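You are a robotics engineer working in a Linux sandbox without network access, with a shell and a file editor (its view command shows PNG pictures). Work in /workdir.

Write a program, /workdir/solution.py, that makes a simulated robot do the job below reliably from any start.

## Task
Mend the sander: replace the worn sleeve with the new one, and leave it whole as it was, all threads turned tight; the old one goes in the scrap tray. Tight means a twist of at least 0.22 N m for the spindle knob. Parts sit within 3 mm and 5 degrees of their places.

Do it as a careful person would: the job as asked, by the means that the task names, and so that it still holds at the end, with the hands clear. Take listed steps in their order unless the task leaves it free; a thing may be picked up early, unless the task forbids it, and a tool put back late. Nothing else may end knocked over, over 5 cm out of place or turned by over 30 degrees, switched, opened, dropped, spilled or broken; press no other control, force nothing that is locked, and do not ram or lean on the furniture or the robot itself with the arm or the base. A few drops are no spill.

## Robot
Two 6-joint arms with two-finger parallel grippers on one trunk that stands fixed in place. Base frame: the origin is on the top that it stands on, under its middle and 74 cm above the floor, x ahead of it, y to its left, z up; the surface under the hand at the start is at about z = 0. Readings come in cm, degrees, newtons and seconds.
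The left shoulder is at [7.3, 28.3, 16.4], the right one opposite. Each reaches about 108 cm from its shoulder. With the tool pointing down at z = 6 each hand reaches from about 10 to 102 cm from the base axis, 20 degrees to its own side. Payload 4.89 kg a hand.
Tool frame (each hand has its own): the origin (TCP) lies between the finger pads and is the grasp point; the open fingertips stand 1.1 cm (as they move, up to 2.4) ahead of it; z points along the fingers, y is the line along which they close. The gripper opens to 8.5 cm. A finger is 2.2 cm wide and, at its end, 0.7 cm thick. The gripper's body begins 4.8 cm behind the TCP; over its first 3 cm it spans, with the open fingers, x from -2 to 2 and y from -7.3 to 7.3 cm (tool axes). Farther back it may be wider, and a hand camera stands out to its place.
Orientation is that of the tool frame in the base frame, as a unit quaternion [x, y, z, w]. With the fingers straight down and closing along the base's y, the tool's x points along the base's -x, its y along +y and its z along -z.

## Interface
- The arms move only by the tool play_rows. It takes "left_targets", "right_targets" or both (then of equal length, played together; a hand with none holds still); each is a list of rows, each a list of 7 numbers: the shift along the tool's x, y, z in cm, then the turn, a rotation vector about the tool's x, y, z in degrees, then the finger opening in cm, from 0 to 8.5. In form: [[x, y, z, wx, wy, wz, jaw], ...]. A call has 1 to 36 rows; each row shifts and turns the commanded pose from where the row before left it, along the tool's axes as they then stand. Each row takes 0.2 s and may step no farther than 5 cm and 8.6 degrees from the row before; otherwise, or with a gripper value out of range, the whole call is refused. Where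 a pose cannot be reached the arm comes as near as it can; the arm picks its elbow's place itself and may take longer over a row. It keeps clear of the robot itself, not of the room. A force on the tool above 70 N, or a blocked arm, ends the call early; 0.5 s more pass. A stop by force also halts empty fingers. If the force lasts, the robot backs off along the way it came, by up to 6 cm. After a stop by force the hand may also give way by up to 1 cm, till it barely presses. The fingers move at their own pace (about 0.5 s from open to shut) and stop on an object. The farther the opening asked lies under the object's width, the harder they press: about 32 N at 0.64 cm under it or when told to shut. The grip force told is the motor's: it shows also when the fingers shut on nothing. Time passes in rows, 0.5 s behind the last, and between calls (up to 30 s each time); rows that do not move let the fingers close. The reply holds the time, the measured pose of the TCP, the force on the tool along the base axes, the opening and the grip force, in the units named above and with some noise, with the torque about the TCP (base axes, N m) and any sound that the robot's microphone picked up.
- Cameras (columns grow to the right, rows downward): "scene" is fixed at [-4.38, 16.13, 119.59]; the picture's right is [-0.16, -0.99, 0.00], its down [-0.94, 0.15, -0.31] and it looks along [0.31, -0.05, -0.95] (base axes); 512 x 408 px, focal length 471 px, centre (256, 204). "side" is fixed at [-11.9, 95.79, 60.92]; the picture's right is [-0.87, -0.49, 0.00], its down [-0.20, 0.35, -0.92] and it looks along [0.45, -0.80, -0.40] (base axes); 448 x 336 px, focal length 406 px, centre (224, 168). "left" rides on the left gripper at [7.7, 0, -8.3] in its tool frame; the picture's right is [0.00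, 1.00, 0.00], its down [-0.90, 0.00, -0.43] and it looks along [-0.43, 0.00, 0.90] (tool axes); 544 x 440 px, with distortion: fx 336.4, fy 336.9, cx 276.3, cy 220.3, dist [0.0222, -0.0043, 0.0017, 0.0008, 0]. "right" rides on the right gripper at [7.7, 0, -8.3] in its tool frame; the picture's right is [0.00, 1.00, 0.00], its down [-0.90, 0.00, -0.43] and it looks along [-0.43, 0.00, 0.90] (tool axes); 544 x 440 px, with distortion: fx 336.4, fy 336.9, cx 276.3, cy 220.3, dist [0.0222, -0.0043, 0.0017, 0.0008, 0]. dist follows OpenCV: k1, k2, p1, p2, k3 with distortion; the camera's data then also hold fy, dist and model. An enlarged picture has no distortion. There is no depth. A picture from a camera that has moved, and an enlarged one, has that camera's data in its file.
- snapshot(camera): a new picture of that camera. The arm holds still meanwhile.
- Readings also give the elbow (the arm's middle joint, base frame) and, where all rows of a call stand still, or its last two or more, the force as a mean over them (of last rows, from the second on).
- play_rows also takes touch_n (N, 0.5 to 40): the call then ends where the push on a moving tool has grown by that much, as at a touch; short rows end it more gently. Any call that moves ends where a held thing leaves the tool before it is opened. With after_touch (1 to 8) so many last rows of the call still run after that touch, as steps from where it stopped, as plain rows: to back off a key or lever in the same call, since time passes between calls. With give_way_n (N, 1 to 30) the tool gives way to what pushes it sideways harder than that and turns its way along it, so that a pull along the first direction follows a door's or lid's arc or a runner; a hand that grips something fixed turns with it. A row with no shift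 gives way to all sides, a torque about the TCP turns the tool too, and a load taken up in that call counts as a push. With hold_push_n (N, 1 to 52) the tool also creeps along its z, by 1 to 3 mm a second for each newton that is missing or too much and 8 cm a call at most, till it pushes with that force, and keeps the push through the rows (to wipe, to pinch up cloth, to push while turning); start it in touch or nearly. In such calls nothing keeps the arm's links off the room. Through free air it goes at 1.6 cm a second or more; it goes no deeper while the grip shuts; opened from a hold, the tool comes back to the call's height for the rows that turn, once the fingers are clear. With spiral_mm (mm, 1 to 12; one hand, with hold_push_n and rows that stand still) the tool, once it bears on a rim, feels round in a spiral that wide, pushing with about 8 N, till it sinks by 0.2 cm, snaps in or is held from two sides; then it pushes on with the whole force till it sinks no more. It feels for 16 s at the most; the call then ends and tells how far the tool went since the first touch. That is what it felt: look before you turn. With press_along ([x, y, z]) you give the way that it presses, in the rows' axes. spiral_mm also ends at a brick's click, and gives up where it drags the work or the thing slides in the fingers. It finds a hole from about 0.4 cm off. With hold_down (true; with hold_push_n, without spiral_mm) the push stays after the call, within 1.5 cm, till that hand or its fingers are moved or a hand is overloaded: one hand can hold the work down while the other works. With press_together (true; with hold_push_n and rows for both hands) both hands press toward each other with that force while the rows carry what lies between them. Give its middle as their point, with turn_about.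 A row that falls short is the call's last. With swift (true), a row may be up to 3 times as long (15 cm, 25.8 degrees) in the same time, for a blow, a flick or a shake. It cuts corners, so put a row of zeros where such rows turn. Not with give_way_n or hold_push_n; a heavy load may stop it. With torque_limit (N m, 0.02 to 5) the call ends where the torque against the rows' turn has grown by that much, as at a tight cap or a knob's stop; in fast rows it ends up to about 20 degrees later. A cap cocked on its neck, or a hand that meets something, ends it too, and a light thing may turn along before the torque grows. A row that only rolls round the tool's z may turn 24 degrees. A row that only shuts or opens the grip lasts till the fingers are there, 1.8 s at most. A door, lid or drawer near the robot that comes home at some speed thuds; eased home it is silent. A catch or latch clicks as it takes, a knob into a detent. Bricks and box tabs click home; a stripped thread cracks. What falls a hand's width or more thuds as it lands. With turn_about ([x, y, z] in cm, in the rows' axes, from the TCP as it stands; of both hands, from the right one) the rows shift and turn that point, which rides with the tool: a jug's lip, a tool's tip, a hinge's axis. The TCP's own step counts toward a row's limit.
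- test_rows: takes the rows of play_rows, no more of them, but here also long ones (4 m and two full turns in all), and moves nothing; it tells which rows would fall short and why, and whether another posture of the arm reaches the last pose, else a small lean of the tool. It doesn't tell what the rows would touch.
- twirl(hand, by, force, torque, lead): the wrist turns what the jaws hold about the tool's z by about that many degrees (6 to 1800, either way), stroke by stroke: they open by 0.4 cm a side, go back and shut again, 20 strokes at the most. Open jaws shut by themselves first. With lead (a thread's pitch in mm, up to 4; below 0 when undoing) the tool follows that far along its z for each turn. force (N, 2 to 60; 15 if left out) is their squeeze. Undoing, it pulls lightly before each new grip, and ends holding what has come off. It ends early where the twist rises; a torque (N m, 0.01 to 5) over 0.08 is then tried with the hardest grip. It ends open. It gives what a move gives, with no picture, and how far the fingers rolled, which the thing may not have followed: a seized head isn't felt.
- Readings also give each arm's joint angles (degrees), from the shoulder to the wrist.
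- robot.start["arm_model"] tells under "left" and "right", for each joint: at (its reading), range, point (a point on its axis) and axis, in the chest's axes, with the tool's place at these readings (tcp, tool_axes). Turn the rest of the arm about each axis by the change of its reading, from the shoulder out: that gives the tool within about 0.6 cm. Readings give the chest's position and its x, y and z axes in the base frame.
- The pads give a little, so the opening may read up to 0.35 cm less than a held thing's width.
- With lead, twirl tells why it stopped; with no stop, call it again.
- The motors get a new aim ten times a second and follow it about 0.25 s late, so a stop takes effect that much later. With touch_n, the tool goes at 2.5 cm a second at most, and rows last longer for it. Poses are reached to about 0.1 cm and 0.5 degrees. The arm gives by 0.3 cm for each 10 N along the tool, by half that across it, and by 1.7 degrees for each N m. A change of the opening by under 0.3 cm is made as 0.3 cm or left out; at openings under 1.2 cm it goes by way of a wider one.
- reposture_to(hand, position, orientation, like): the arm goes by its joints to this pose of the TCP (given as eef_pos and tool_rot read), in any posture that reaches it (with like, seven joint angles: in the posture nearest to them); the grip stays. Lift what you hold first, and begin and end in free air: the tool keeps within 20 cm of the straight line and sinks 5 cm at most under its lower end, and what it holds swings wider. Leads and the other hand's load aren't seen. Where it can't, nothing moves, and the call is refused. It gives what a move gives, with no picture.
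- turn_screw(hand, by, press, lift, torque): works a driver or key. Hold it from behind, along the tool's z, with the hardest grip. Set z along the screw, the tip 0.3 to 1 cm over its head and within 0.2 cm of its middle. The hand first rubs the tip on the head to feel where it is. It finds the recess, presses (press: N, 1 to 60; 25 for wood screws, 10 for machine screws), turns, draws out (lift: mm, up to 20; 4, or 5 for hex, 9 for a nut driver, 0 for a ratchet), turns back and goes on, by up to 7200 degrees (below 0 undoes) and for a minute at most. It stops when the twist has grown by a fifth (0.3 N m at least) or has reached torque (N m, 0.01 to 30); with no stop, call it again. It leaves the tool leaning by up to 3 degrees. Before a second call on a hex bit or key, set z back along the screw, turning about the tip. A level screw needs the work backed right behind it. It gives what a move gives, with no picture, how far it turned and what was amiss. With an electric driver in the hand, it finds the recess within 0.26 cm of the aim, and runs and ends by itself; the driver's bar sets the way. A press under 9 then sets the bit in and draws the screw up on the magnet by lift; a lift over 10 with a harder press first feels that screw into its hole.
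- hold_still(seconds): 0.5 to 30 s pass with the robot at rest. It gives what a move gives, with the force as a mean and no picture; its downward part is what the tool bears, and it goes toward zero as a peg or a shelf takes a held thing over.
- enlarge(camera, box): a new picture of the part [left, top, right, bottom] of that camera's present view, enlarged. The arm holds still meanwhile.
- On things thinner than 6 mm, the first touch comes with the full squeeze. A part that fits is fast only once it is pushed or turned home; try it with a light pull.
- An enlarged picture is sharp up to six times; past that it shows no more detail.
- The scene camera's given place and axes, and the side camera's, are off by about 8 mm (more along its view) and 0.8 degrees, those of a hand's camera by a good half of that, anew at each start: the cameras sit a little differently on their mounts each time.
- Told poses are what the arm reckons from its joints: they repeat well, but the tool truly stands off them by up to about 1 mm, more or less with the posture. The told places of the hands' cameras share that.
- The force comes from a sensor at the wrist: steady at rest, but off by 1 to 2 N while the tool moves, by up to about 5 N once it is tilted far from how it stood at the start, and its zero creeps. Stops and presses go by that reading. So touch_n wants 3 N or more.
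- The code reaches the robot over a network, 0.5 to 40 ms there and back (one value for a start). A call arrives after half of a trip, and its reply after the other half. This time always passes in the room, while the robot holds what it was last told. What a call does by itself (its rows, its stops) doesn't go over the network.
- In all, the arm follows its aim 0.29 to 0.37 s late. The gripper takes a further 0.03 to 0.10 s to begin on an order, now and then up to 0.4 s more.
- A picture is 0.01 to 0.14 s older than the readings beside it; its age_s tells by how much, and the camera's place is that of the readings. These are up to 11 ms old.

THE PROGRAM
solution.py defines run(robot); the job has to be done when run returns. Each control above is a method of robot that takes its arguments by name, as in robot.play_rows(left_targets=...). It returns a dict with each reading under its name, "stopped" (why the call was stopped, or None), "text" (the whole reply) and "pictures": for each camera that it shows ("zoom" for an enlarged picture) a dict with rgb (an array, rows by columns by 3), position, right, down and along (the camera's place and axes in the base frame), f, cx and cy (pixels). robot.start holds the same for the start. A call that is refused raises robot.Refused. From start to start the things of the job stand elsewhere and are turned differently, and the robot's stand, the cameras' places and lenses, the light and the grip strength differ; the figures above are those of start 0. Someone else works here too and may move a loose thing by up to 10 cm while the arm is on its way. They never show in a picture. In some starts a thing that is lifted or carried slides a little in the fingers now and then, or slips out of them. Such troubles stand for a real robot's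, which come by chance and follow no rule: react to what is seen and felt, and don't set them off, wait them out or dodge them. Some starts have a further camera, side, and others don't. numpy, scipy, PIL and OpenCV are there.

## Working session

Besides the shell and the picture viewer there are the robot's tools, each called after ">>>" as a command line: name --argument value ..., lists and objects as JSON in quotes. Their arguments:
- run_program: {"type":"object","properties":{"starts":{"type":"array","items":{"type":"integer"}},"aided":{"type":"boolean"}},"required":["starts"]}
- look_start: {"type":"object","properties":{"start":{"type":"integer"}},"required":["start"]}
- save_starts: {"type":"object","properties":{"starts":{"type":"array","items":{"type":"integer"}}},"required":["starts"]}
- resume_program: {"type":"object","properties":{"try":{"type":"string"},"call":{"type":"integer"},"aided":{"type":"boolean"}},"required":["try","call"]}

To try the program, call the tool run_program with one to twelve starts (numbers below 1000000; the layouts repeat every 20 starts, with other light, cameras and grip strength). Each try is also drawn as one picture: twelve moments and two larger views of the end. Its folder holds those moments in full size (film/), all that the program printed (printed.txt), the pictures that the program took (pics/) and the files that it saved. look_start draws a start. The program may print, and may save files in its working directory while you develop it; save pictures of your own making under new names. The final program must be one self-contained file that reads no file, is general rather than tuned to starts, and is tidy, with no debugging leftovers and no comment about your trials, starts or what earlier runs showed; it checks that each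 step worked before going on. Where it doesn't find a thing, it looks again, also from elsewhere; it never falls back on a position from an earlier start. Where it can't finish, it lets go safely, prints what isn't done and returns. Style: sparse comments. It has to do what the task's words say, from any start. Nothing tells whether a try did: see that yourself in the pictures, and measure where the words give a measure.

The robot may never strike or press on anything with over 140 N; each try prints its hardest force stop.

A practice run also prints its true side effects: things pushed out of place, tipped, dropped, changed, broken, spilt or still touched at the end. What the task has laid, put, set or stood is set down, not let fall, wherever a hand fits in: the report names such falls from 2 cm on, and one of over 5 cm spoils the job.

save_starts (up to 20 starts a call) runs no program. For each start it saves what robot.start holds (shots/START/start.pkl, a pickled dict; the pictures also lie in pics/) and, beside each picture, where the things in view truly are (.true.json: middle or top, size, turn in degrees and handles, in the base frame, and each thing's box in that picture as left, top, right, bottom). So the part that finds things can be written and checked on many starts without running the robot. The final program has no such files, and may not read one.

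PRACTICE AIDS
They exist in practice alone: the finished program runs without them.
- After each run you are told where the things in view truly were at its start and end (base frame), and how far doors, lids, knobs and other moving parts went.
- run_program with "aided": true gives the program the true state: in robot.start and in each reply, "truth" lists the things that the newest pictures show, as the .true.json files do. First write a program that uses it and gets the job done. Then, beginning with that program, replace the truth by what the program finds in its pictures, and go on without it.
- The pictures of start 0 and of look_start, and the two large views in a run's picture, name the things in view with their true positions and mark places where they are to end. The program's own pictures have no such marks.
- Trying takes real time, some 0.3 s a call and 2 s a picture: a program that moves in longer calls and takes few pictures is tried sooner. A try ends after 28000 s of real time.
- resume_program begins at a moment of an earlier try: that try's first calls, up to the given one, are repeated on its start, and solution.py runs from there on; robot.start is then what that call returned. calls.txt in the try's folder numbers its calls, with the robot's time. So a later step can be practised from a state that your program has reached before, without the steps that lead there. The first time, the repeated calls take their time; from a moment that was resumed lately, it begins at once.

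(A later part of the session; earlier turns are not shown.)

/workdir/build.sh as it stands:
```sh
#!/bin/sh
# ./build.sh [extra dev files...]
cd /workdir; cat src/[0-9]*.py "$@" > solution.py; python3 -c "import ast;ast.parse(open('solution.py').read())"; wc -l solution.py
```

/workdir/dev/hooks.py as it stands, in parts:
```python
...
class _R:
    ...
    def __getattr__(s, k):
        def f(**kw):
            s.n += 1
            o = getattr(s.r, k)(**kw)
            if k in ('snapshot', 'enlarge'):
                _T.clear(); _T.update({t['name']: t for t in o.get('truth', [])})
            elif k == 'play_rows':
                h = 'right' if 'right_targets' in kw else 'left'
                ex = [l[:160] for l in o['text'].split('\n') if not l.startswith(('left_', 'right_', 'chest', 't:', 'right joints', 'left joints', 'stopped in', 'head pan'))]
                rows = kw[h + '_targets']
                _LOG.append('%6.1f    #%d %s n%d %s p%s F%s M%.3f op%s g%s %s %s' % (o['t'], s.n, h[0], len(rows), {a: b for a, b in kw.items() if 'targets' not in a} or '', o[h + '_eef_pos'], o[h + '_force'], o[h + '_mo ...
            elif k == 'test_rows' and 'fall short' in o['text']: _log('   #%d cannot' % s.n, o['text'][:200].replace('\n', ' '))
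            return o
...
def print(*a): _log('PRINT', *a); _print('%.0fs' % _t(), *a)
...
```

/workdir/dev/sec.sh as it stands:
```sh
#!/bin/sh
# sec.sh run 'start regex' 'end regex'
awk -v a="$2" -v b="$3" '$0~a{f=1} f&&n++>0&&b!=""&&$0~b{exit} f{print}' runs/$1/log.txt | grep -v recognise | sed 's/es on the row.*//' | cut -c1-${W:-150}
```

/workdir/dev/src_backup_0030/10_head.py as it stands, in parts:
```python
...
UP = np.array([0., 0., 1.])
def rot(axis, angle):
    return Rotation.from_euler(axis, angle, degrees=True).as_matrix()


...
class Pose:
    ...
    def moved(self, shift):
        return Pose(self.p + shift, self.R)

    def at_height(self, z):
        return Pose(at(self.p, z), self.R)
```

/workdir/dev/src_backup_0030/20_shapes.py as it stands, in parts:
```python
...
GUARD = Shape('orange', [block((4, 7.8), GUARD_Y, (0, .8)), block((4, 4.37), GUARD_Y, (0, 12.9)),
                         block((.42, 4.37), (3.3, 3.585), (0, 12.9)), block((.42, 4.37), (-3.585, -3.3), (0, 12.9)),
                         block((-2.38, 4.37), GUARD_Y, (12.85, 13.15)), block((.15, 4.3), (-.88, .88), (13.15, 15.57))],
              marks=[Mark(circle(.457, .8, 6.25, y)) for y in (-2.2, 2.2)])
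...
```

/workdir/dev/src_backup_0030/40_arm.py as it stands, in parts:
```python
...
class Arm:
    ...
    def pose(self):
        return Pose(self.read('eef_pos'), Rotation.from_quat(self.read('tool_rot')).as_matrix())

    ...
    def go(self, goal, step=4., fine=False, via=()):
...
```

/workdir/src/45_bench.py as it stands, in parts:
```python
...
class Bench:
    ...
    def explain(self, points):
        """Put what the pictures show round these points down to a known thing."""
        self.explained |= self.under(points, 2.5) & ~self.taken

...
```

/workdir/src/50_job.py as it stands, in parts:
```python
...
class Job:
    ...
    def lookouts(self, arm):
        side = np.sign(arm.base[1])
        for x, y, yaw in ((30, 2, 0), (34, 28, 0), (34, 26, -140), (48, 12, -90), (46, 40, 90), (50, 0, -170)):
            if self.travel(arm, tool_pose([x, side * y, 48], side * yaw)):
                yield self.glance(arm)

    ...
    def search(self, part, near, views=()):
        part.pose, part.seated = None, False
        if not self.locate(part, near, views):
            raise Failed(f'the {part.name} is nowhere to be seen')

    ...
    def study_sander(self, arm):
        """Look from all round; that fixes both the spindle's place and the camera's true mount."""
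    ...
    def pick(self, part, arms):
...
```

View /workdir/runs/030_start4023/film.png

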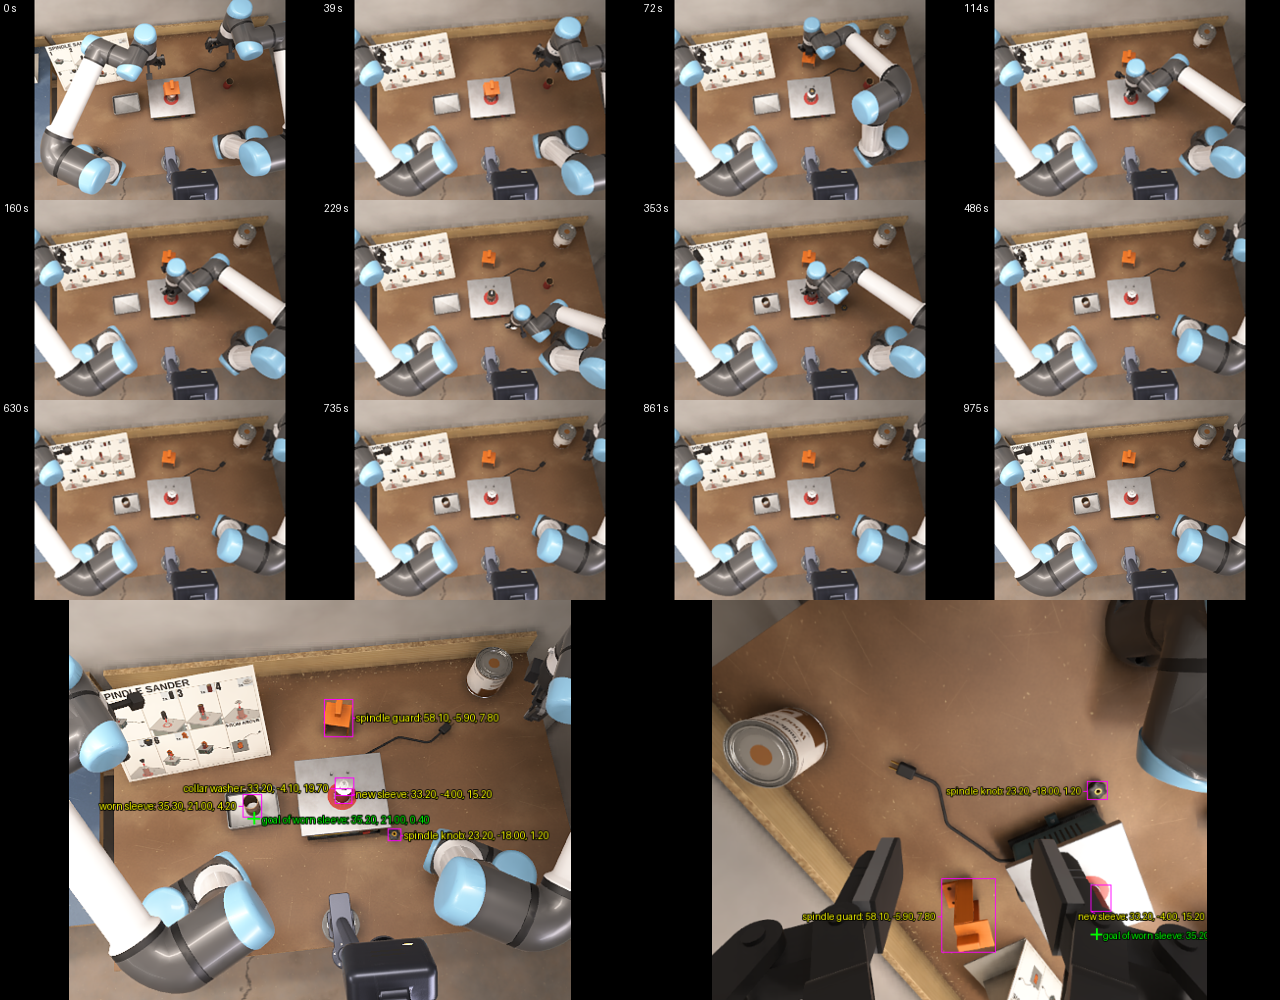

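```bash
cd /workdir && grep -n -i "stop\|force" runs/030_start119/calls.txt | head; tail -5 runs/030_start119/calls.txt; awk '{print $4}' runs/030_start4023/calls.txt | sort | uniq -c; ./build.sh dev/hooks.py
```

```text
445 517.5 s snapshot
446 517.6 s test_rows
447 519.2 s play_rows
448 522.9 s play_rows
449 523.8 s play_rows
     53 enlarge
    260 play_rows
     65 snapshot
   5261 test_rows
1588 solution.py
```

>>> run_program --starts '[119,4023]' --aided true

```text
start 119: the program ran to its end; ended at 519 s after 449 calls; force stops 0; side effects: none; picture: runs/031_start119/film.png
truly, at the start (base frame, cm): new sleeve middle [34.7, -13.7, 3.8], turned -101.0 degrees; collar washer middle [28.2, 6.0, 19.7], turned -90.0 degrees; spindle guard middle [30.9, 6.0, 19.0], turned -90.0 degrees; spindle knob middle [28.2, 6.0, 21.6], turned -90.0 degrees; worn sleeve middle [28.2, 6.0, 15.2], turned -90.0 degrees; scrap top [30.2, 31.0, 0.4], turned -87.0 degrees; leaflet middle [55.5, 40.3, 13.3], turned -81.0 degrees
truly, at the end (base frame, cm): new sleeve middle [28.3, 5.9, 15.2], turned -82.0 degrees; collar washer middle [28.2, 6.0, 19.7], turned 47.0 degrees; spindle guard middle [30.9, 6.0, 19.0], turned -90.0 degrees; spindle knob middle [28.2, 6.0, 21.6], turned 107.0 degrees; worn sleeve middle [30.3, 31.0, 4.2], turned -44.0 degrees; scrap top [30.2, 31.0, 0.4], turned -87.0 degrees; leaflet middle [55.5, 40.3, 13.3], turned -81.0 degrees
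514s The sander is mended.

start 4023: the program ran to its end; ended at 518 s after 446 calls; force stops 0; side effects: none; picture: runs/031_start4023/film.png
truly, at the start (base frame, cm): new sleeve middle [40.6, -38.6, 3.8], turned -49.0 degrees; collar washer middle [33.2, -4.0, 19.7], turned -90.0 degrees; spindle guard middle [35.9, -4.0, 19.0], turned -90.0 degrees; spindle knob middle [33.2, -4.0, 21.6], turned -90.0 degrees; worn sleeve middle [33.2, -4.0, 15.2], turned -90.0 degrees; scrap top [35.2, 21.0, 0.4], turned -87.0 degrees; scrap tray middle [35.2, 21.0, 1.5], turned -87.0 degrees
truly, at the end (base frame, cm): new sleeve middle [33.3, -4.0, 15.2], turned 11.0 degrees; collar washer middle [33.2, -4.0, 19.7], turned -135.0 degrees; spindle guard middle [35.9, -4.1, 19.0], turned -90.0 degrees; spindle knob middle [33.2, -4.0, 21.6], turned 83.0 degrees; worn sleeve middle [35.3, 21.0, 4.2], turned 0.0 degrees; scrap top [35.2, 21.0, 0.4], turned -87.0 degrees
512s The sander is mended.
```

```bash
cd /workdir && python3 - <<'E'
import difflib,re
def rd(r):
    L=[l.split() for l in open(f'runs/{r}/calls.txt')]; t=[0]+[float(l[1]) for l in L]
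    return [(int(l[0]),l[3],round(t[i+1]-t[i],1),t[i+1]) for i,l in enumerate(L)]
a,b=rd('030_start119'),rd('031_start119')
log={int(m.group(1)):l[:150] for l in open('runs/031_start119/log.txt') if (m:=re.search(r'#(\d+) ',l))}
for op,i0,i1,j0,j1 in difflib.SequenceMatcher(None,[x[1] for x in a],[x[1] for x in b],autojunk=False).get_opcodes():
    if op=='equal':
        for x,y in zip(a[i0:i1],b[j0:j1]):
            if abs(x[2]-y[2])>.55: print('dt',x,y[0],y[2],log.get(y[0],'').rstrip())
    else: print(op,a[i0:i1],b[j0:j1])
E
grep -n "^ *[0-9.]* > " runs/031_start119/log.txt | cut -c1-60 | awk '{printf "%s %s %s %s; ", $2,$4,$5,$6}'
```

```text
insert [] [(44, 'play_rows', 0.9, 46.6)]
dt (44, 'play_rows', 1.1, 48.2) 45 1.9   48.5    #45 r n6  p[30.39, 5.99, 32.1] F[0.7, 0.0, 0.3] M0.010 op3.88 g0.1
dt (45, 'play_rows', 2.1, 50.3) 46 0.8   49.3    #46 r n1  p[30.41, 5.93, 31.48] F[0.4, 0.4, 0.4] M0.000 op3.88 g0.0
dt (46, 'play_rows', 0.8, 51.1) 47 2.5   51.8    #47 r n9 {'touch_n': 6} p[30.35, 5.9, 27.07] F[0.3, 0.3, 0.4] M0.010 op3.88 g0.1
dt (48, 'play_rows', 2.4, 54.5) 49 0.9   53.6    #49 r n1  p[30.32, 6.0, 27.05] F[0.7, -0.2, -0.2] M0.020 op3.88 g0.2
dt (95, 'play_rows', 0.9, 95.1) 96 2.5   96.4    #96 r n9 {'touch_n': 6} p[28.15, 5.95, 23.68] F[0.6, 0.5, 0.6] M0.030 op5.44 g0.0
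dt (96, 'play_rows', 2.5, 97.6) 97 0.9   97.3    #97 r n1  p[28.16, 5.98, 23.57] F[0.7, 0.7, 0.4] M0.020 op5.44 g0.1
delete [(99, 'enlarge', 0.0, 99.6), (100, 'play_rows', 3.7, 103.3), (101, 'enlarge', 0.0, 103.3), (102, 'play_rows', 1.5, 104.8), (103, 'play_rows', 3.7, 108.5), (104, 'play_rows', 0.9, 109.4), (105, 'play_rows', 0.9, 110.3), (106, 'play_rows', 0.9, 111.2)] []
dt (108, 'play_rows', 1.8, 113.9) 101 1.0  101.0    #101 r n1  p[28.18, 5.95, 23.66] F[3.2, 2.0, 0.0] M0.100 op3.36 g29.9
insert [] [(105, 'play_rows', 1.1, 105.9)]
dt (112, 'play_rows', 1.1, 118.7) 106 3.7  109.6    #106 r n15  p[28.1, 5.94, 23.72] F[0.0, 0.3, 0.5] M0.010 op4.44 g0.0
dt (113, 'play_rows', 3.7, 122.4) 107 0.9  110.5    #107 r n1  p[28.1, 5.96, 23.73] F[0.3, 0.3, 0.2] M0.010 op4.44 g0.1
dt (120, 'play_rows', 1.0, 133.8) 114 1.8  122.6    #114 r n1  p[28.16, 5.94, 23.92] F[0.8, 0.2, 0.3] M-0.020 op3.4 g30.0
dt (125, 'play_rows', 1.3, 140.2) 119 3.7  131.2    #119 r n15  p[28.16, 5.92, 24.03] F[0.3, 0.7, -0.3] M0.000 op4.48 g0.1
dt (127, 'play_rows', 3.6, 144.9) 121 0.8  132.9    #121 r n1  p[28.16, 5.96, 23.95] F[0.4, 0.8, -0.1] M0.010 op4.48 g0.1
dt (128, 'play_rows', 0.9, 145.8) 122 1.8  134.7    #122 r n1  p[28.17, 5.95, 23.97] F[0.6, 0.7, -0.3] M0.040 op3.4 g30.0
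insert [] [(123, 'enlarge', 0.0, 134.7), (124, 'play_rows', 3.8, 138.5), (125, 'enlarge', 0.0, 138.5)]
dt (130, 'play_rows', 0.9, 147.6) 127 3.7  143.3    #127 r n15  p[28.15, 5.95, 24.04] F[0.4, 0.7, 0.5] M0.010 op4.48 g0.1
dt (131, 'play_rows', 1.8, 149.4) 128 1.1  144.4    #128 r n1  p[28.18, 5.94, 24.06] F[1.2, 0.3, 0.0] M0.030 op3.36 g29.7
delete [(135, 'play_rows', 1.2, 154.4), (136, 'play_rows', 1.2, 155.6), (137, 'play_rows', 1.1, 156.7), (138, 'play_rows', 3.8, 160.5)] []
dt (142, 'play_rows', 0.9, 164.1) 135 3.6  155.4    #135 r n15  p[28.17, 5.97, 24.16] F[0.4, 1.1, -0.2] M0.010 op4.44 g0.1
dt (143, 'play_rows', 1.8, 165.9) 136 1.1  156.5    #136 r n1  p[28.19, 5.97, 24.18] F[0.1, 0.7, 0.2] M0.040 op3.36 g30.0
dt (151, 'play_rows', 1.7, 178.8) 144 1.0  168.8    #144 r n1  p[28.18, 5.96, 24.3] F[1.4, 0.1, 0.9] M0.020 op3.36 g29.6
dt (179, 'play_rows', 2.5, 208.2) 172 0.9  196.6    #172 r n1  p[28.14, 5.96, 26.37] F[0.4, 0.7, 0.4] M0.010 op4.44 g0.1
dt (180, 'play_rows', 0.9, 209.1) 173 2.5  199.1    #173 r n9 {'touch_n': 6} p[28.14, 5.97, 22.01] F[0.5, 0.4, 0.0] M0.020 op4.44 g0.1
dt (226, 'play_rows', 2.5, 264.4) 219 0.9  253.5    #219 l n1  p[28.17, 5.97, 23.67] F[-0.4, 0.2, 0.4] M0.020 op6.32 g0.1
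insert [] [(222, 'play_rows', 2.5, 257.7), (223, 'play_rows', 0.9, 258.6), (224, 'play_rows', 1.1, 259.7)]
dt (268, 'play_rows', 2.5, 303.5) 264 0.8  295.2    #264 r n1  p[34.62, -13.76, 12.22] F[0.9, 0.4, 0.0] M0.020 op6.4 g0.1
dt (269, 'play_rows', 0.9, 304.4) 265 2.5  297.7    #265 r n9 {'touch_n': 6} p[34.67, -13.74, 7.86] F[0.7, 0.6, 0.6] M0.020 op6.4 g0.0
insert [] [(266, 'play_rows', 0.9, 298.6)]
dt (297, 'play_rows', 2.4, 336.3) 294 0.9  328.6    #294 r n1  p[41.97, -16.01, 7.37] F[0.2, 0.3, 0.4] M0.020 op4.44 g0.0
dt (299, 'play_rows', 0.9, 338.1) 296 2.5  332.0    #296 r n9 {'touch_n': 6} p[41.87, -16.05, 3.02] F[0.4, 0.5, 0.2] M0.030 op4.44 g0.0
insert [] [(299, 'play_rows', 0.8, 334.6), (300, 'play_rows', 0.9, 335.5)]
dt (303, 'play_rows', 1.9, 341.8) 302 1.2  336.7    #302 r n1  p[41.96, -16.03, 2.91] F[0.8, 0.5, 0.1] M0.020 op2.32 g29.9
dt (313, 'play_rows', 3.0, 354.2) 312 0.9  346.9    #312 r n1  p[28.09, 5.97, 25.59] F[1.1, 0.1, -0.1] M0.030 op2.32 g30.1
delete [(315, 'enlarge', 0.0, 354.8), (316, 'play_rows', 1.6, 356.4), (317, 'enlarge', 0.0, 356.4)] []
dt (332, 'play_rows', 2.5, 373.4) 328 0.9  363.1    #328 r n1  p[21.91, -14.05, 7.76] F[0.9, 0.5, 0.2] M0.020 op5.48 g0.1
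dt (333, 'play_rows', 0.9, 374.3) 329 2.5  365.6    #329 r n9 {'touch_n': 6} p[21.9, -14.06, 3.36] F[0.7, 0.2, 0.1] M0.020 op5.48 g0.1
insert [] [(330, 'play_rows', 0.9, 366.5)]
insert [] [(341, 'play_rows', 1.1, 377.1), (342, 'play_rows', 0.9, 378.0)]
dt (362, 'play_rows', 1.1, 412.1) 361 1.8  407.2    #361 r n1  p[28.13, 5.96, 24.14] F[0.8, 0.7, 0.5] M-0.020 op3.36 g29.8
dt (365, 'play_rows', 4.1, 416.2) 364 5.0  412.2    #364 r n15 {'torque_limit': 0.12} p[28.17, 5.92, 24.04] F[0.7, 0.4, 0.2] M0.050 op3.36 g29.8
dt (372, 'play_rows', 4.1, 426.3) 371 5.0  423.1    #371 r n15 {'torque_limit': 0.12} p[28.16, 5.93, 23.89] F[1.0, 0.9, 0.1] M0.050 op3.36 g29.7
delete [(378, 'play_rows', 1.1, 434.4)] []
dt (381, 'play_rows', 3.7, 438.2) 379 4.5  434.4    #379 r n15 {'torque_limit': 0.12} p[28.16, 5.92, 23.8] F[-0.4, 0.9, 2.4] M0.040 op3.32 g30.7
insert [] [(381, 'play_rows', 1.1, 435.5), (382, 'play_rows', 3.7, 439.2), (383, 'play_rows', 0.9, 440.1)]
dt (384, 'play_rows', 3.7, 443.0) 385 0.9  441.9    #385 r n1  p[28.11, 5.93, 23.77] F[0.7, 0.1, 0.3] M0.000 op4.4 g0.1
dt (388, 'play_rows', 11.6, 456.5) 389 8.8  452.5    #389 r n36 {'torque_limit': 0.12} p[28.2, 5.93, 23.67] F[3.9, 2.3, -0.3] M0.040 op3.28 g29.4
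dt (389, 'play_rows', 1.9, 458.4) 390 2.8  455.3    #390 r n6 {'torque_limit': 0.12} p[28.16, 5.93, 23.65] F[1.6, 0.3, -2.1] M0.020 op3.28 g28.6
dt (396, 'play_rows', 1.8, 468.7) 397 0.9  464.6    #397 r n1  p[28.2, 5.91, 23.74] F[0.5, 0.3, -0.1] M0.010 op4.36 g0.0
insert [] [(398, 'play_rows', 1.8, 466.4)]
insert [] [(401, 'play_rows', 5.6, 472.0)]
dt (399, 'play_rows', 6.4, 475.1) 402 0.9  472.9    #402 r n1  p[28.18, 6.0, 23.71] F[1.5, -0.8, 0.9] M0.140 op3.28 g29.7
delete [(418, 'play_rows', 0.9, 492.3), (419, 'play_rows', 0.9, 493.2)] []
dt (421, 'play_rows', 0.9, 495.0) 422 2.5  493.0    #422 r n9 {'touch_n': 6} p[52.47, -1.82, 15.91] F[1.0, 0.4, -0.3] M0.010 op3.88 g0.1
dt (422, 'play_rows', 2.5, 497.5) 423 0.9  493.9    #423 r n1  p[52.54, -1.91, 15.85] F[0.8, 0.0, -0.1] M0.010 op3.88 g0.0
delete [(449, 'play_rows', 0.9, 523.8)] []
5.0 study_sander right ; 36.6 search new sleeve; 36.6 examine new sleeve; 43.8 find_tray  ; 43.8 take right guard; 55.8 draw_off right ; 60.0 free_place right ; 60.0 set_down right [50.38; 72.1 study_sander right ; 89.0 take right knob; 101.0 draw_off right ; 101.0 unscrew right ; 175.5 free_place right ; 175.5 set_down right [; 188.7 take right washer; 201.0 draw_off right ; 203.9 free_place right ; 203.9 set_down right [; 224.8 study_sander left ; 246.2 take left worn; 259.7 draw_off left ; 261.5 drum_came_along left ; 264.0 scrap left ; 271.4 set_down left [30.26; 286.3 take right new; 300.9 slide_on right ; 317.9 take right washer; 338.1 slide_on right ; 355.4 take right knob; 369.4 slide_on right ; 382.5 screw_in right ; 482.9 take right guard; 498.2 slide_on right ; 
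```

```bash
cd /workdir && awk '{print $1,$2,$4}' runs/030_start4023/calls.txt | sed -n 290,345p | awk '{printf "%s:%s:%s ", $1,$2,substr($3,1,4)}'
```

```text
290:323.9:play 291:325.4:play 292:325.4:snap 293:325.7:test 294:326.7:play 295:326.9:test 296:327.7:play 297:329.6:play 298:331.2:play 299:331.2:snap 300:332.2:play 301:333.1:play 302:333.9:play 303:334.8:play 304:337.3:play 305:338.1:play 306:338.2:enla 307:339.9:play 308:340.0:enla 309:341.4:play 310:341.5:enla 311:341.7:test 312:341.9:test 313:343.3:play 314:347.0:play 315:347.0:enla 316:348.2:play 317:349.1:play 318:349.9:play 319:352.9:play 320:353.9:play 321:354.0:enla 322:355.3:play 323:356.8:play 324:357.0:test 325:358.0:play 326:358.1:test 327:360.4:play 328:362.1:play 329:362.1:snap 330:363.7:play 331:363.8:test 332:364.9:play 333:365.7:play 334:365.8:snap 335:365.8:enla 336:367.2:test 337:370.3:play 338:370.3:snap 339:370.4:enla 340:371.9:test 341:373.8:play 342:376.6:play 343:376.6:snap 344:381.3:test 345:382.5:play 
```

```bash
cd /workdir && python3 - <<'E'
L=[l.split() for l in open('runs/030_start119/calls.txt')]; t=[0]+[float(l[1]) for l in L]
s=[f"{l[0]}{l[3][0]}{'' if l[3][0]!='p' else round(t[i+1]-t[i],1)}" for i,l in enumerate(L)]
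print(' '.join(s[40:]))
E
cat > solution.py <<'E'
def run(robot):
    s = robot.start
    print(s['t'], s['stopped'], s['right_eef_pos'], s['right_force'], s['right_moment'], s['right_opening'])
E
```

```text
41t 42p1.3 43t 44p1.1 45p2.1 46p0.8 47p1.0 48p2.4 49p0.9 50p1.1 51s 52p1.8 53s 54p1.0 55p1.5 56s 57t 58t 59p0.9 60p2.9 61p1.1 62s 63p1.2 64p2.0 65p1.0 66s 67p1.2 68p1.5 69s 70t 71p1.3 72p2.1 73s 74e 75t 76p0.9 77p3.3 78s 79e 80t 81p3.3 82p0.9 83s 84e 85t 86p0.9 87p3.3 88s 89e 90p1.4 91t 92p1.1 93p1.1 94p0.9 95p0.9 96p2.5 97p0.9 98p1.1 99e 100p3.7 101e 102p1.5 103p3.7 104p0.9 105p0.9 106p0.9 107p0.9 108p1.8 109e 110p3.7 111e 112p1.1 113p3.7 114p1.8 115e 116p3.7 117e 118p1.2 119p3.7 120p1.0 121e 122p3.8 123e 124p1.3 125p1.3 126p1.1 127p3.6 128p0.9 129p0.9 130p0.9 131p1.8 132e 133p3.8 134e 135p1.2 136p1.2 137p1.1 138p3.8 139p0.9 140p0.9 141p0.9 142p0.9 143p1.8 144e 145p3.7 146e 147p1.4 148p1.3 149p1.1 150p3.7 151p1.7 152e 153p3.8 154e 155p1.7 156e 157p1.1 158e 159t 160t 161p0.9 162p4.1 163p1.3 164e 165p1.3 166p1.7 167p1.0 168e 169p1.1 170p1.5 171s 172t 173p1.1 174t 175p1.7 176p2.1 177p0.9 178p0.9 179p2.5 180p0.9 181p0.9 182p1.1 183e 184p1.7 185e 186p1.2 187e 188t 189t 190p0.9 191p5.1 192p1.1 193e 194p1.5 195p1.8 196p1.0 197e 198p1.5 199p1.4 200s 201t 202p2.9 203p3.1 204t 205p6.1 206p1.7 207s 208t 209p0.9 210p3.3 211s 212t 213p3.3 214p0.9 215s 216t 217p0.9 218p3.3 219s 220t 221p1.1 222t 223p2.5 224p1.3 225p0.8 226p2.5 227p0.9 228p1.1 229s 230p1.8 231s 232p1.2 233e 234s 235p1.3 236s 237t 238t 239p1.0 240p5.0 241p0.8 242s 243s 244t 245p0.9 246p0.9 247p1.1 248s 249p1.1 250p1.8 251p1.2 252p1.1 253s 254p1.1 255p1.5 256s 257t 258p2.5 259p1.5 260t 261p1.1 262t 263p2.3 264p2.5 265s 266p0.9 267p0.9 268p2.5 269p0.9 270s 271p1.2 272s 273p1.1 274s 275t 276t 277p1.3 278p4.3 279p1.1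 280s 281p1.1 282p5.3 283p1.1 284s 285p1.2 286p1.5 287s 288t 289p1.0 290t 291p0.9 292p4.2 293p1.7 294s 295p1.0 296p0.9 297p2.4 298p0.9 299p0.9 300p0.9 301p0.9 302e 303p1.9 304e 305p1.4 306e 307t 308t 309p1.3 310p4.9 311e 312p1.1 313p3.0 314p0.6 315e 316p1.6 317e 318p1.0 319p3.0 320p1.1 321e 322p1.1 323p1.5 324t 325p1.1 326t 327p1.9 328p1.7 329s 330p0.9 331p0.9 332p2.5 333p0.9 334e 335p1.8 336e 337p1.2 338e 339t 340t 341p1.3 342p4.9 343e 344p1.1 345p0.9 346p1.7 347p1.1 348e 349e 350p5.4 351e 352p1.1 353p3.8 354p0.9 355p1.8 356e 357e 358p4.5 359e 360p1.2 361p3.7 362p1.1 363e 364e 365p4.1 366e 367p1.2 368p3.7 369p1.0 370e 371e 372p4.1 373e 374p1.6 375p3.7 376p0.8 377p0.9 378p1.1 379e 380e 381p3.7 382e 383p1.1 384p3.7 385p1.8 386e 387e 388p11.6 389p1.9 390e 391p2.1 392p3.7 393p0.9 394p0.9 395p0.9 396p1.8 397e 398e 399p6.4 400p0.8 401p1.0 402p0.8 403p0.9 404p0.9 405p0.9 406p0.9 407p0.9 408e 409p1.1 410p1.5 411s 412t 413p1.1 414t 415p4.1 416p1.1 417s 418p0.9 419p0.9 420p0.9 421p0.9 422p2.5 423p0.9 424p0.9 425s 426p1.2 427s 428p1.1 429s 430t 431p1.3 432p2.9 433p0.9 434s 435p1.7 436s 437p1.2 438p0.9 439p0.9 440p2.1 441p1.2 442s 443p1.1 444p1.5 445s 446t 447p1.6 448p3.7 449p0.9
```

>>> resume_program --try "030_start119" --call 340

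```text
start 119: the program ran to its end; ended at 378 s after 0 calls; force stops 1, the hardest at 70 N; side effects: sp knob is still touched; picture: runs/032_start119/film.png
truly, at the start (base frame, cm): new sleeve middle [34.7, -13.7, 3.8], turned -101.0 degrees; collar washer middle [28.2, 6.0, 19.7], turned -90.0 degrees; spindle guard middle [30.9, 6.0, 19.0], turned -90.0 degrees; spindle knob middle [28.2, 6.0, 21.6], turned -90.0 degrees; worn sleeve middle [28.2, 6.0, 15.2], turned -90.0 degrees; scrap top [30.2, 31.0, 0.4], turned -87.0 degrees; leaflet middle [55.5, 40.3, 13.3], turned -81.0 degrees
truly, at the end (base frame, cm): new sleeve middle [28.2, 6.0, 15.2], turned -83.0 degrees; collar washer middle [28.2, 6.0, 19.7], turned 28.0 degrees; spindle guard middle [53.1, -2.0, 7.8], turned -106.0 degrees; spindle knob middle [21.9, -13.9, 3.2], turned -33.0 degrees; worn sleeve middle [30.3, 31.1, 4.2], turned -44.0 degrees; scrap top [30.2, 31.0, 0.4], turned -87.0 degrees; leaflet middle [55.5, 40.3, 13.3], turned -81.0 degrees
377.6 None [21.92, -13.96, 5.31] [0.9, 0.2, -0.6] [-0.01, 0.12, 0.0] 3.4
```

>>> resume_program --try "030_start119" --call 313

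```text
start 119: the program ran to its end; ended at 354 s after 0 calls; force stops 0; side effects: sp washer is still touched; picture: runs/033_start119/film.png
truly, at the start (base frame, cm): new sleeve middle [34.7, -13.7, 3.8], turned -101.0 degrees; collar washer middle [28.2, 6.0, 19.7], turned -90.0 degrees; spindle guard middle [30.9, 6.0, 19.0], turned -90.0 degrees; spindle knob middle [28.2, 6.0, 21.6], turned -90.0 degrees; worn sleeve middle [28.2, 6.0, 15.2], turned -90.0 degrees; scrap top [30.2, 31.0, 0.4], turned -87.0 degrees; leaflet middle [55.5, 40.3, 13.3], turned -81.0 degrees
truly, at the end (base frame, cm): new sleeve middle [28.2, 6.0, 15.2], turned -78.0 degrees; collar washer middle [28.3, 6.0, 19.7], turned 35.0 degrees; spindle guard middle [53.1, -2.0, 7.8], turned -106.0 degrees; spindle knob middle [22.0, -13.9, 1.2], turned -33.0 degrees; worn sleeve middle [30.3, 31.1, 4.2], turned -44.0 degrees; scrap top [30.2, 31.0, 0.4], turned -87.0 degrees; scrap tray middle [30.2, 31.0, 1.5], turned -87.0 degrees; leaflet middle [55.5, 40.3, 13.3], turned -81.0 degrees
354.2 stopped in row 11 (right hand): the force on the tool changed by as much as was asked; the commanded pose now lies on the row's line, as far along as the tool got [28.21, 5.94, 21.89] [0.6, 0.3, 1.3] [-0.02, 0.06, 0.03] 2.36
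```

>>> resume_program --try "030_start119" --call 314

```text
start 119: the program ran to its end; ended at 355 s after 0 calls; force stops 1, the hardest at 70 N; side effects: sp washer is still touched; picture: runs/034_start119/film.png
truly, at the start (base frame, cm): new sleeve middle [34.7, -13.7, 3.8], turned -101.0 degrees; collar washer middle [28.2, 6.0, 19.7], turned -90.0 degrees; spindle guard middle [30.9, 6.0, 19.0], turned -90.0 degrees; spindle knob middle [28.2, 6.0, 21.6], turned -90.0 degrees; worn sleeve middle [28.2, 6.0, 15.2], turned -90.0 degrees; scrap top [30.2, 31.0, 0.4], turned -87.0 degrees; leaflet middle [55.5, 40.3, 13.3], turned -81.0 degrees
truly, at the end (base frame, cm): rubber drum middle [28.2, 6.0, 15.2], turned -90.0 degrees; new sleeve middle [28.2, 6.0, 15.2], turned -83.0 degrees; collar washer middle [28.2, 5.9, 19.8], turned 29.0 degrees; spindle guard middle [53.1, -2.0, 7.8], turned -106.0 degrees; spindle knob middle [22.0, -13.9, 1.2], turned -33.0 degrees; worn sleeve middle [30.3, 31.1, 4.2], turned -44.0 degrees; scrap top [30.2, 31.0, 0.4], turned -87.0 degrees; scrap tray middle [30.2, 31.0, 1.5], turned -87.0 degrees; leaflet middle [55.5, 40.3, 13.3], turned -81.0 degrees
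354.8 stopped in row 1 (right hand): the force on the tool passed its limit at 70 N (the readings are from after the stop); the commanded pose is now the measured one [28.17, 5.94, 21.9] [0.8, 0.3, -0.1] [-0.04, 0.11, 0.02] 2.32
```

```bash
cd /workdir && W=210 dev/sec.sh 031_start119 '338.1 > slide_on' 'take' | head -20; W=210 dev/sec.sh 031_start119 '317.9 > take' 'slide_on' | tail -8
```

```text
 338.1 > slide_on right
 338.1   roomiest right washer 24 map 10 yaw 31 pitch -1 twist -20 crowd 0.0
 340.0    #308 r n3  p[41.96, -16.08, 11.92] F[0.4, 0.4, -0.4] M0.010 op2.32 g29.7  
 344.9    #309 r n21  p[28.1, 5.98, 27.23] F[0.6, 0.7, 0.4] M0.010 op2.32 g30.1  
 344.9   fit inspect collar washer v310 sup 0.65 [28.14  5.96 24.3 ] y135.3 t0.2 d [-0.   -0.01 -0.03] ERR [-0.06 -0.04  0.  ] tilt 1
 346.0    #311 r n2  p[28.14, 5.86, 25.6] F[0.7, 0.5, 0.0] M0.020 op2.32 g29.7  
 346.9    #312 r n1  p[28.09, 5.97, 25.59] F[1.1, 0.1, -0.1] M0.030 op2.32 g30.1  
 347.8    #313 r n1  p[28.09, 5.98, 25.68] F[0.9, 0.2, 0.0] M0.020 op2.32 g29.9  
 348.7    #314 r n1  p[28.18, 6.01, 25.66] F[0.5, -0.2, -0.1] M0.020 op2.32 g30.0  
 351.7    #315 r n11 {'touch_n': 4.5} p[28.15, 5.99, 21.92] F[1.2, 0.2, 1.1] M0.020 op2.28 g30.1 
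 352.8    #316 r n1 {'touch_n': 4.5} p[28.15, 6.0, 21.92] F[1.4, 0.1, 1.2] M0.010 op2.28 g29.7 
 352.8   fit inspect collar washer v317 sup 0.71 [28.15  5.93 19.18] y135.8 t1.4 d [-0.06 -0.03  0.19] ERR [-0.07 -0.07  0.18] tilt 0
 353.9    #318 r n1  p[28.15, 6.0, 21.91] F[0.9, -0.2, 0.6] M0.030 op4.48 g0.0  
 355.4    #319 r n4  p[28.02, 5.93, 26.86] F[0.7, 0.1, 0.0] M0.010 op4.48 g0.1  
 355.4   roomiest right knob 24 map 11 yaw 60 pitch 0 twist 24 crowd 0.0
 338.1   fit inspect collar washer v305 sup 0.59 [ 41.95 -16.06   1.98] y104.1 t0.8 d [ 0.02  0.   -0.23] ERR [-0.04 -0.06 -0.02] tilt 0
 338.1   fit inspect collar washer v305 sup 0.59 [ 41.95 -16.06   1.97] y104.0 t0.8 d [ 0.02 -0.    0.36] ERR [-0.04 -0.06 -0.03] tilt 0
 338.1   fit inspect collar washer v305 sup 0.31 [ 41.91 -16.06   2.46] y104.3 t2.3 d [-0.01  0.    0.05] ERR [-0.11 -0.06  0.46] tilt 0
 338.1   fit inspect collar washer v305 sup 0.23 [ 42.03 -16.06   1.46] y104.1 t0.9 d [ 0.1  -0.    0.05] ERR [ 0.04 -0.06 -0.54] tilt 0
 338.1   fit inspect collar washer v305 sup 0.25 [ 42.26 -16.06   0.81] y103.9 t5.1 d [ 0.33 -0.   -0.4 ] ERR [ 0.32 -0.06 -1.19] tilt 0
 338.1   fit inspect collar washer v305 sup 0.12 [ 41.99 -16.08   0.94] y103.8 t0.5 d [ 0.06 -0.03 -0.07] ERR [-0.01 -0.08 -1.06] tilt 0
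 338.1   fit inspect collar washer v305 sup 0.12 [ 42.01 -16.08   0.91] y103.8 t0.5 d [ 0.08 -0.02  0.1 ] ERR [ 0.01 -0.08 -1.09] tilt 0
 338.1   fit inspect collar washer v305 sup 0.34 [ 41.88 -16.06   2.56] y104.1 t3.1 d [-0.05 -0.   -0.05] ERR [-0.16 -0.06  0.56] tilt 0
```

```bash
cd /workdir && awk '{print $1,$2,$4}' runs/030_start4023/calls.txt | grep -v test_rows | sed -n 275,330p | awk '{printf "%s:%s:%s ", $1,$2,substr($3,1,4)}'; cat dev/x_drop.py | head -30; cat > solution.py <<'E'
def run(robot):
    s = robot.start
    print(list(s), list(s.get('pictures', {})))
    print(s['right_eef_pos'], s['left_eef_pos'], s['right_joint angles'] if 'right_joint angles' in s else '')
    print(s.get('arm_model', {}).get('right'))
E
```

```text
320:353.9:play 321:354.0:enla 322:355.3:play 323:356.8:play 325:358.0:play 327:360.4:play 328:362.1:play 329:362.1:snap 330:363.7:play 332:364.9:play 333:365.7:play 334:365.8:snap 335:365.8:enla 337:370.3:play 338:370.3:snap 339:370.4:enla 341:373.8:play 342:376.6:play 343:376.6:snap 345:382.5:play 346:384.4:play 347:384.4:snap 348:384.6:enla 350:389.1:play 351:389.1:snap 352:389.2:enla 642:413.7:play 643:417.6:play 932:442.1:play 934:446.3:play 935:448.6:play 936:448.6:snap 937:448.7:enla 939:452.6:play 940:452.6:snap 941:452.7:enla 943:456.7:play 944:460.5:play 945:461.4:play 1523:509.6:play 1524:511.9:play 1525:511.9:snap 1526:512.0:enla 1528:516.2:play 1529:516.2:snap 1530:516.3:enla 1532:521.9:play 1533:525.8:play 2111:575.4:play 2112:577.6:play 2113:577.7:snap 2114:577.8:enla 2116:582.4:play 2117:582.4:snap 2118:582.5:enla 2120:588.3:play 
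# ======== experiment: let every part fall and photograph it
_rng = None
def _fall(job, arm, goal):
    part = arm.held
    up, across, _ = job.route(arm, goal)
    arm.go(up)
    rows = arm.rows(up, across, 3) + arm.rows(across, goal, 3)
    k = int(_rng.integers(max(2, len(rows) // 5), len(rows) - 1))
    rows = rows[:k + 1]
    for r in rows[-2:]: r[6] = part.width + 1
    arm.held = arm.grip = None; arm.jaw = part.width + 1
    try: arm.play(rows)
    except Dropped: pass
    _log('DROP', part.name, 'at', arm.pose.p)
    near = arm.pose.p
    arm.set_jaw(8.5); arm.go(arm.pose.moved(6 * UP)); part.pose = None
    name = _NAMES[id(part.shape)]
    for v in job.views_of(arm, at(near, job.bench.level(near) + 4), 34):
        t = _T.get(name)
        if t: arm.look(np.array(t['centre']))
    t = t or _T.get(name)
    _print(part.name, 'from', near.round(), '->', t and (t['centre'], t['tilt']))
    if t:
        c = np.array(t['centre'])
        for v in job.views_of(arm, c, 14): arm.look(c)
        part.pose = Pose(c - part.shape.middle); part.seated = False
        job.bench.explain(part.pose(part.shape.points))
def _aside(job, arm): _fall(job, arm, job.free_place(arm).moved(3 * UP) @ arm.grip.inv)
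def _scrap(job, arm): _fall(job, arm, job.roomiest(arm, job.holding(arm, job.bench.tray.p[:2], 3), job.worn))
```

>>> resume_program --try "030_start4023" --call 329 --aided true

```text
start 4023: the program ran to its end; ended at 362 s after 0 calls; force stops 0; side effects: none; picture: runs/035_start4023/film.png
truly, at the start (base frame, cm): new sleeve middle [40.6, -38.6, 3.8], turned -49.0 degrees; collar washer middle [33.2, -4.0, 19.7], turned -90.0 degrees; spindle guard middle [35.9, -4.0, 19.0], turned -90.0 degrees; spindle knob middle [33.2, -4.0, 21.6], turned -90.0 degrees; worn sleeve middle [33.2, -4.0, 15.2], turned -90.0 degrees; scrap top [35.2, 21.0, 0.4], turned -87.0 degrees; scrap tray middle [35.2, 21.0, 1.5], turned -87.0 degrees
truly, at the end (base frame, cm): new sleeve middle [33.2, -4.0, 15.2], turned 12.0 degrees; collar washer middle [33.2, -4.1, 19.7], turned -140.0 degrees; spindle guard middle [58.1, -5.9, 7.8], turned -104.0 degrees; spindle knob middle [24.4, -19.2, 1.2], turned -36.0 degrees; worn sleeve middle [35.3, 21.0, 4.2], turned -61.0 degrees; scrap top [35.2, 21.0, 0.4], turned -87.0 degrees
['stopped', 'text', 't', 'left_eef_pos', 'left_tool_rot', 'left_force', 'left_moment', 'left_opening', 'left_grasp_force', 'left_joint angles', 'left_elbow', 'right_eef_pos', 'right_tool_rot', 'right_force', 'right_moment', 'right_opening', 'right_grasp_force', 'right_joint angles', 'right_elbow', 'chest position', 'chest axes', 'taken', 'truth', 'pictures', 'arm_model'] ['right']
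[28.03, -23.15, 8.26] [37.98, 44.12, 47.95] [13.1, -21.5, 0.0, 148.2, 126.4, 90.0, -61.9]
{'at': [6.91, -12.92, 0.0, 80.23, 67.27, 89.99, 6.91], 'range': [[-170.0, 170.0], [-95.0, 112.0], [0.0, 0.0], [2.0, 164.0], [-66.0, 273.0], [-170.0, 170.0], [-175.0, 175.0]], 'point': [[6.0, -42.0, 0.0], [4.34, -28.3, 0.0], [4.34, -28.3, 0.0], [-3.51, -42.45, 41.43], [32.39, -38.1, 56.55], [30.86, -25.49, 56.55], [40.78, -24.28, 46.54]], 'axis': [[0.0, 0.0, 1.0], [-0.1204, 0.9927, 0.0], [0.0, 0.0, 0.0], [-0.1204, 0.9927, 0.0], [0.1204, -0.9927, 0.0], [-0.9927, -0.1204, 0.0007], [-0.0007, 0.0, -1.0]], 'slides': [False, False, False, False, False, False, False], 'tcp': [40.77, -24.28, 32.34], 'tool_axes': [[-1.0, -0.0001, 0.0007], [-0.0001, 1.0, 0.0], [-0.0007, 0.0, -1.0]]}
```

```bash
cd /workdir && cat > dev/x_resume.py <<'E'

# ======== experiment: go on from a resumed moment with the knob still to fit
class _Shim:
    def __init__(s, r):
        s.r, s.Refused, s.start = r, r.Refused, dict(r.start)
        s.start['pictures'] = {h: r.snapshot(camera=h)['pictures'][h] for h in ('left', 'right')}
    def __getattr__(s, k): return getattr(s.r, k)
def _steps(job):
    def setup():
        b = job.bench; b.sander = Pose([33.2, -4, 0]); arm = job.active = job.arms[0]
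        for part in (job.washer, job.new): part.pose, part.seated = b.sander.moved(part.seat * UP), True
        job.guard.pose = Pose([55.5, -5.2, 0], rot('z', -14)); job.worn.pose = Pose([35.3, 21, .4]); b.tray = Pose([35.2, 21, 0])
        b.explain(job.guard.pose(GUARD.points))
        arm.go(arm.pose.at_height(32))
        job.study_sander(arm); list(itertools.islice(job.lookouts(arm), 0, 3))
        job.search(job.knob, np.array([23.2, -18, 1]))
    yield 'setup', setup
    yield 'knob', lambda: job.pick(job.knob, job.arms[:1])
Job.steps = _steps
_run3 = run
def run(robot): _run3(_Shim(robot))
E
sed -i "s/_log('   #%d cannot' % s.n, o\['text'\]\[:200\]/_log('   #%d cannot' % s.n, 'of %d' % len(list(kw.values())[0]), o['text'][:260]/" dev/hooks.py; ./build.sh dev/hooks.py dev/x_resume.py
```

```text
1609 solution.py
```

>>> resume_program --try "030_start4023" --call 352 --aided true

```text
start 4023: the program ran to its end; ended at 458 s after 329 calls; force stops 0; side effects: none; picture: runs/036_start4023/film.png
truly, at the start (base frame, cm): new sleeve middle [40.6, -38.6, 3.8], turned -49.0 degrees; collar washer middle [33.2, -4.0, 19.7], turned -90.0 degrees; spindle guard middle [35.9, -4.0, 19.0], turned -90.0 degrees; spindle knob middle [33.2, -4.0, 21.6], turned -90.0 degrees; worn sleeve middle [33.2, -4.0, 15.2], turned -90.0 degrees; scrap top [35.2, 21.0, 0.4], turned -87.0 degrees; scrap tray middle [35.2, 21.0, 1.5], turned -87.0 degrees
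truly, at the end (base frame, cm): new sleeve middle [33.2, -4.0, 15.2], turned 12.0 degrees; collar washer middle [33.2, -4.1, 19.7], turned -140.0 degrees; spindle guard middle [58.1, -5.9, 7.8], turned -104.0 degrees; spindle knob middle [23.2, -18.0, 1.2], turned -36.0 degrees; worn sleeve middle [35.3, 21.0, 4.2], turned -61.0 degrees; scrap top [35.2, 21.0, 0.4], turned -87.0 degrees
428s Not done: knob and what follows (the hands find no way to it).
```

```bash
cd /workdir && grep -E "roomiest|< examine" runs/036_start4023/log.txt | cut -c1-120; grep cannot runs/036_start4023/log.txt | head -50 | sed -E 's/.*cannot //; s/right hand would fall short: //' | cut -c1-190 | awk 'NR<=14'; grep cannot runs/036_start4023/log.txt | grep -oE "\(row [0-9]+: [a-z0-9 ]+" | sed -E 's/row [0-9]+//' | sort | uniq -c
```

```text
 428.4 < examine True
 428.4   roomiest right knob 24 map 0 None
 428.4   roomiest right knob 432 map 1 None
 428.4   roomiest right knob 432 map 2 None
 428.4   roomiest right knob 432 map 3 None
 428.4   roomiest right knob 432 map 4 None
 428.4   roomiest right knob 432 map 5 None
 428.4   roomiest right knob 432 map 6 None
of 6 row 5, 6 (row 5: the arm would meet the robot's body; short by 10.0 cm and 2.0 degrees; another posture of the arm reaches the last pose)
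of 6 row 4, 5, 6 (row 4: the arm would meet the robot's body; short by 0.8 cm and 20.0 degrees; another posture of the arm reaches the last pose)
of 6 row 5, 6 (row 5: the arm would meet the robot's body; short by 11.2 cm and 0.0 degrees; another posture of the arm reaches the last pose)
of 7 row 5, 6, 7 (row 5: the arm would meet the robot's body; short by 1.3 cm and 22.0 degrees; another posture of the arm reaches the last pose)
of 6 row 4, 5, 6 (row 4: the arm would meet the robot's body; short by 1.0 cm and 28.0 degrees; no clear posture reaches the last pose from here; it does with the tool turned by [-12.0, -6.0
of 6 row 4, 5, 6 (row 4: the arm would meet the robot's body; short by 1.3 cm and 32.0 degrees; no clear posture reaches the last pose from here; it does with the tool turned by [-12.0, -6.0
of 6 row 4, 5, 6 (row 4: the arm would meet the robot's body; short by 0.1 cm and 3.0 degrees; no clear posture reaches the last pose from here; it does with the tool turned by [-12.0, -6.0,
of 7 row 4, 5, 6, 7 (row 4: the arm would meet the robot's body; short by 1.3 cm and 10.0 degrees; no clear posture reaches the last pose from here; it does with the tool turned by [-12.0, -
of 6 row 5, 6 (row 5: the arm would meet the robot's body; short by 2.9 cm and 0.0 degrees; another posture of the arm reaches the last pose)
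of 6 row 5, 6 (row 5: the arm would meet the robot's body; short by 2.9 cm and 0.0 degrees; another posture of the arm reaches the last pose)
of 6 row 5, 6 (row 5: the arm would meet the robot's body; short by 2.8 cm and 0.0 degrees; another posture of the arm reaches the last pose)
of 7 row 6, 7 (row 6: the arm would meet the robot's body; short by 2.8 cm and 0.0 degrees; another posture of the arm reaches the last pose)
of 6 row 4, 5, 6 (row 4: the arm would meet the robot's body; short by 0.3 cm and 12.0 degrees; no clear posture reaches the last pose from here; it does with the tool turned by [-14.0, -3.0
of 6 row 4, 5, 6 (row 4: the arm would meet the robot's body; short by 0.5 cm and 15.0 degrees; no clear posture reaches the last pose from here; it does with the tool turned by [-14.0, -3.0
    288 (: the arm would meet the robot
```

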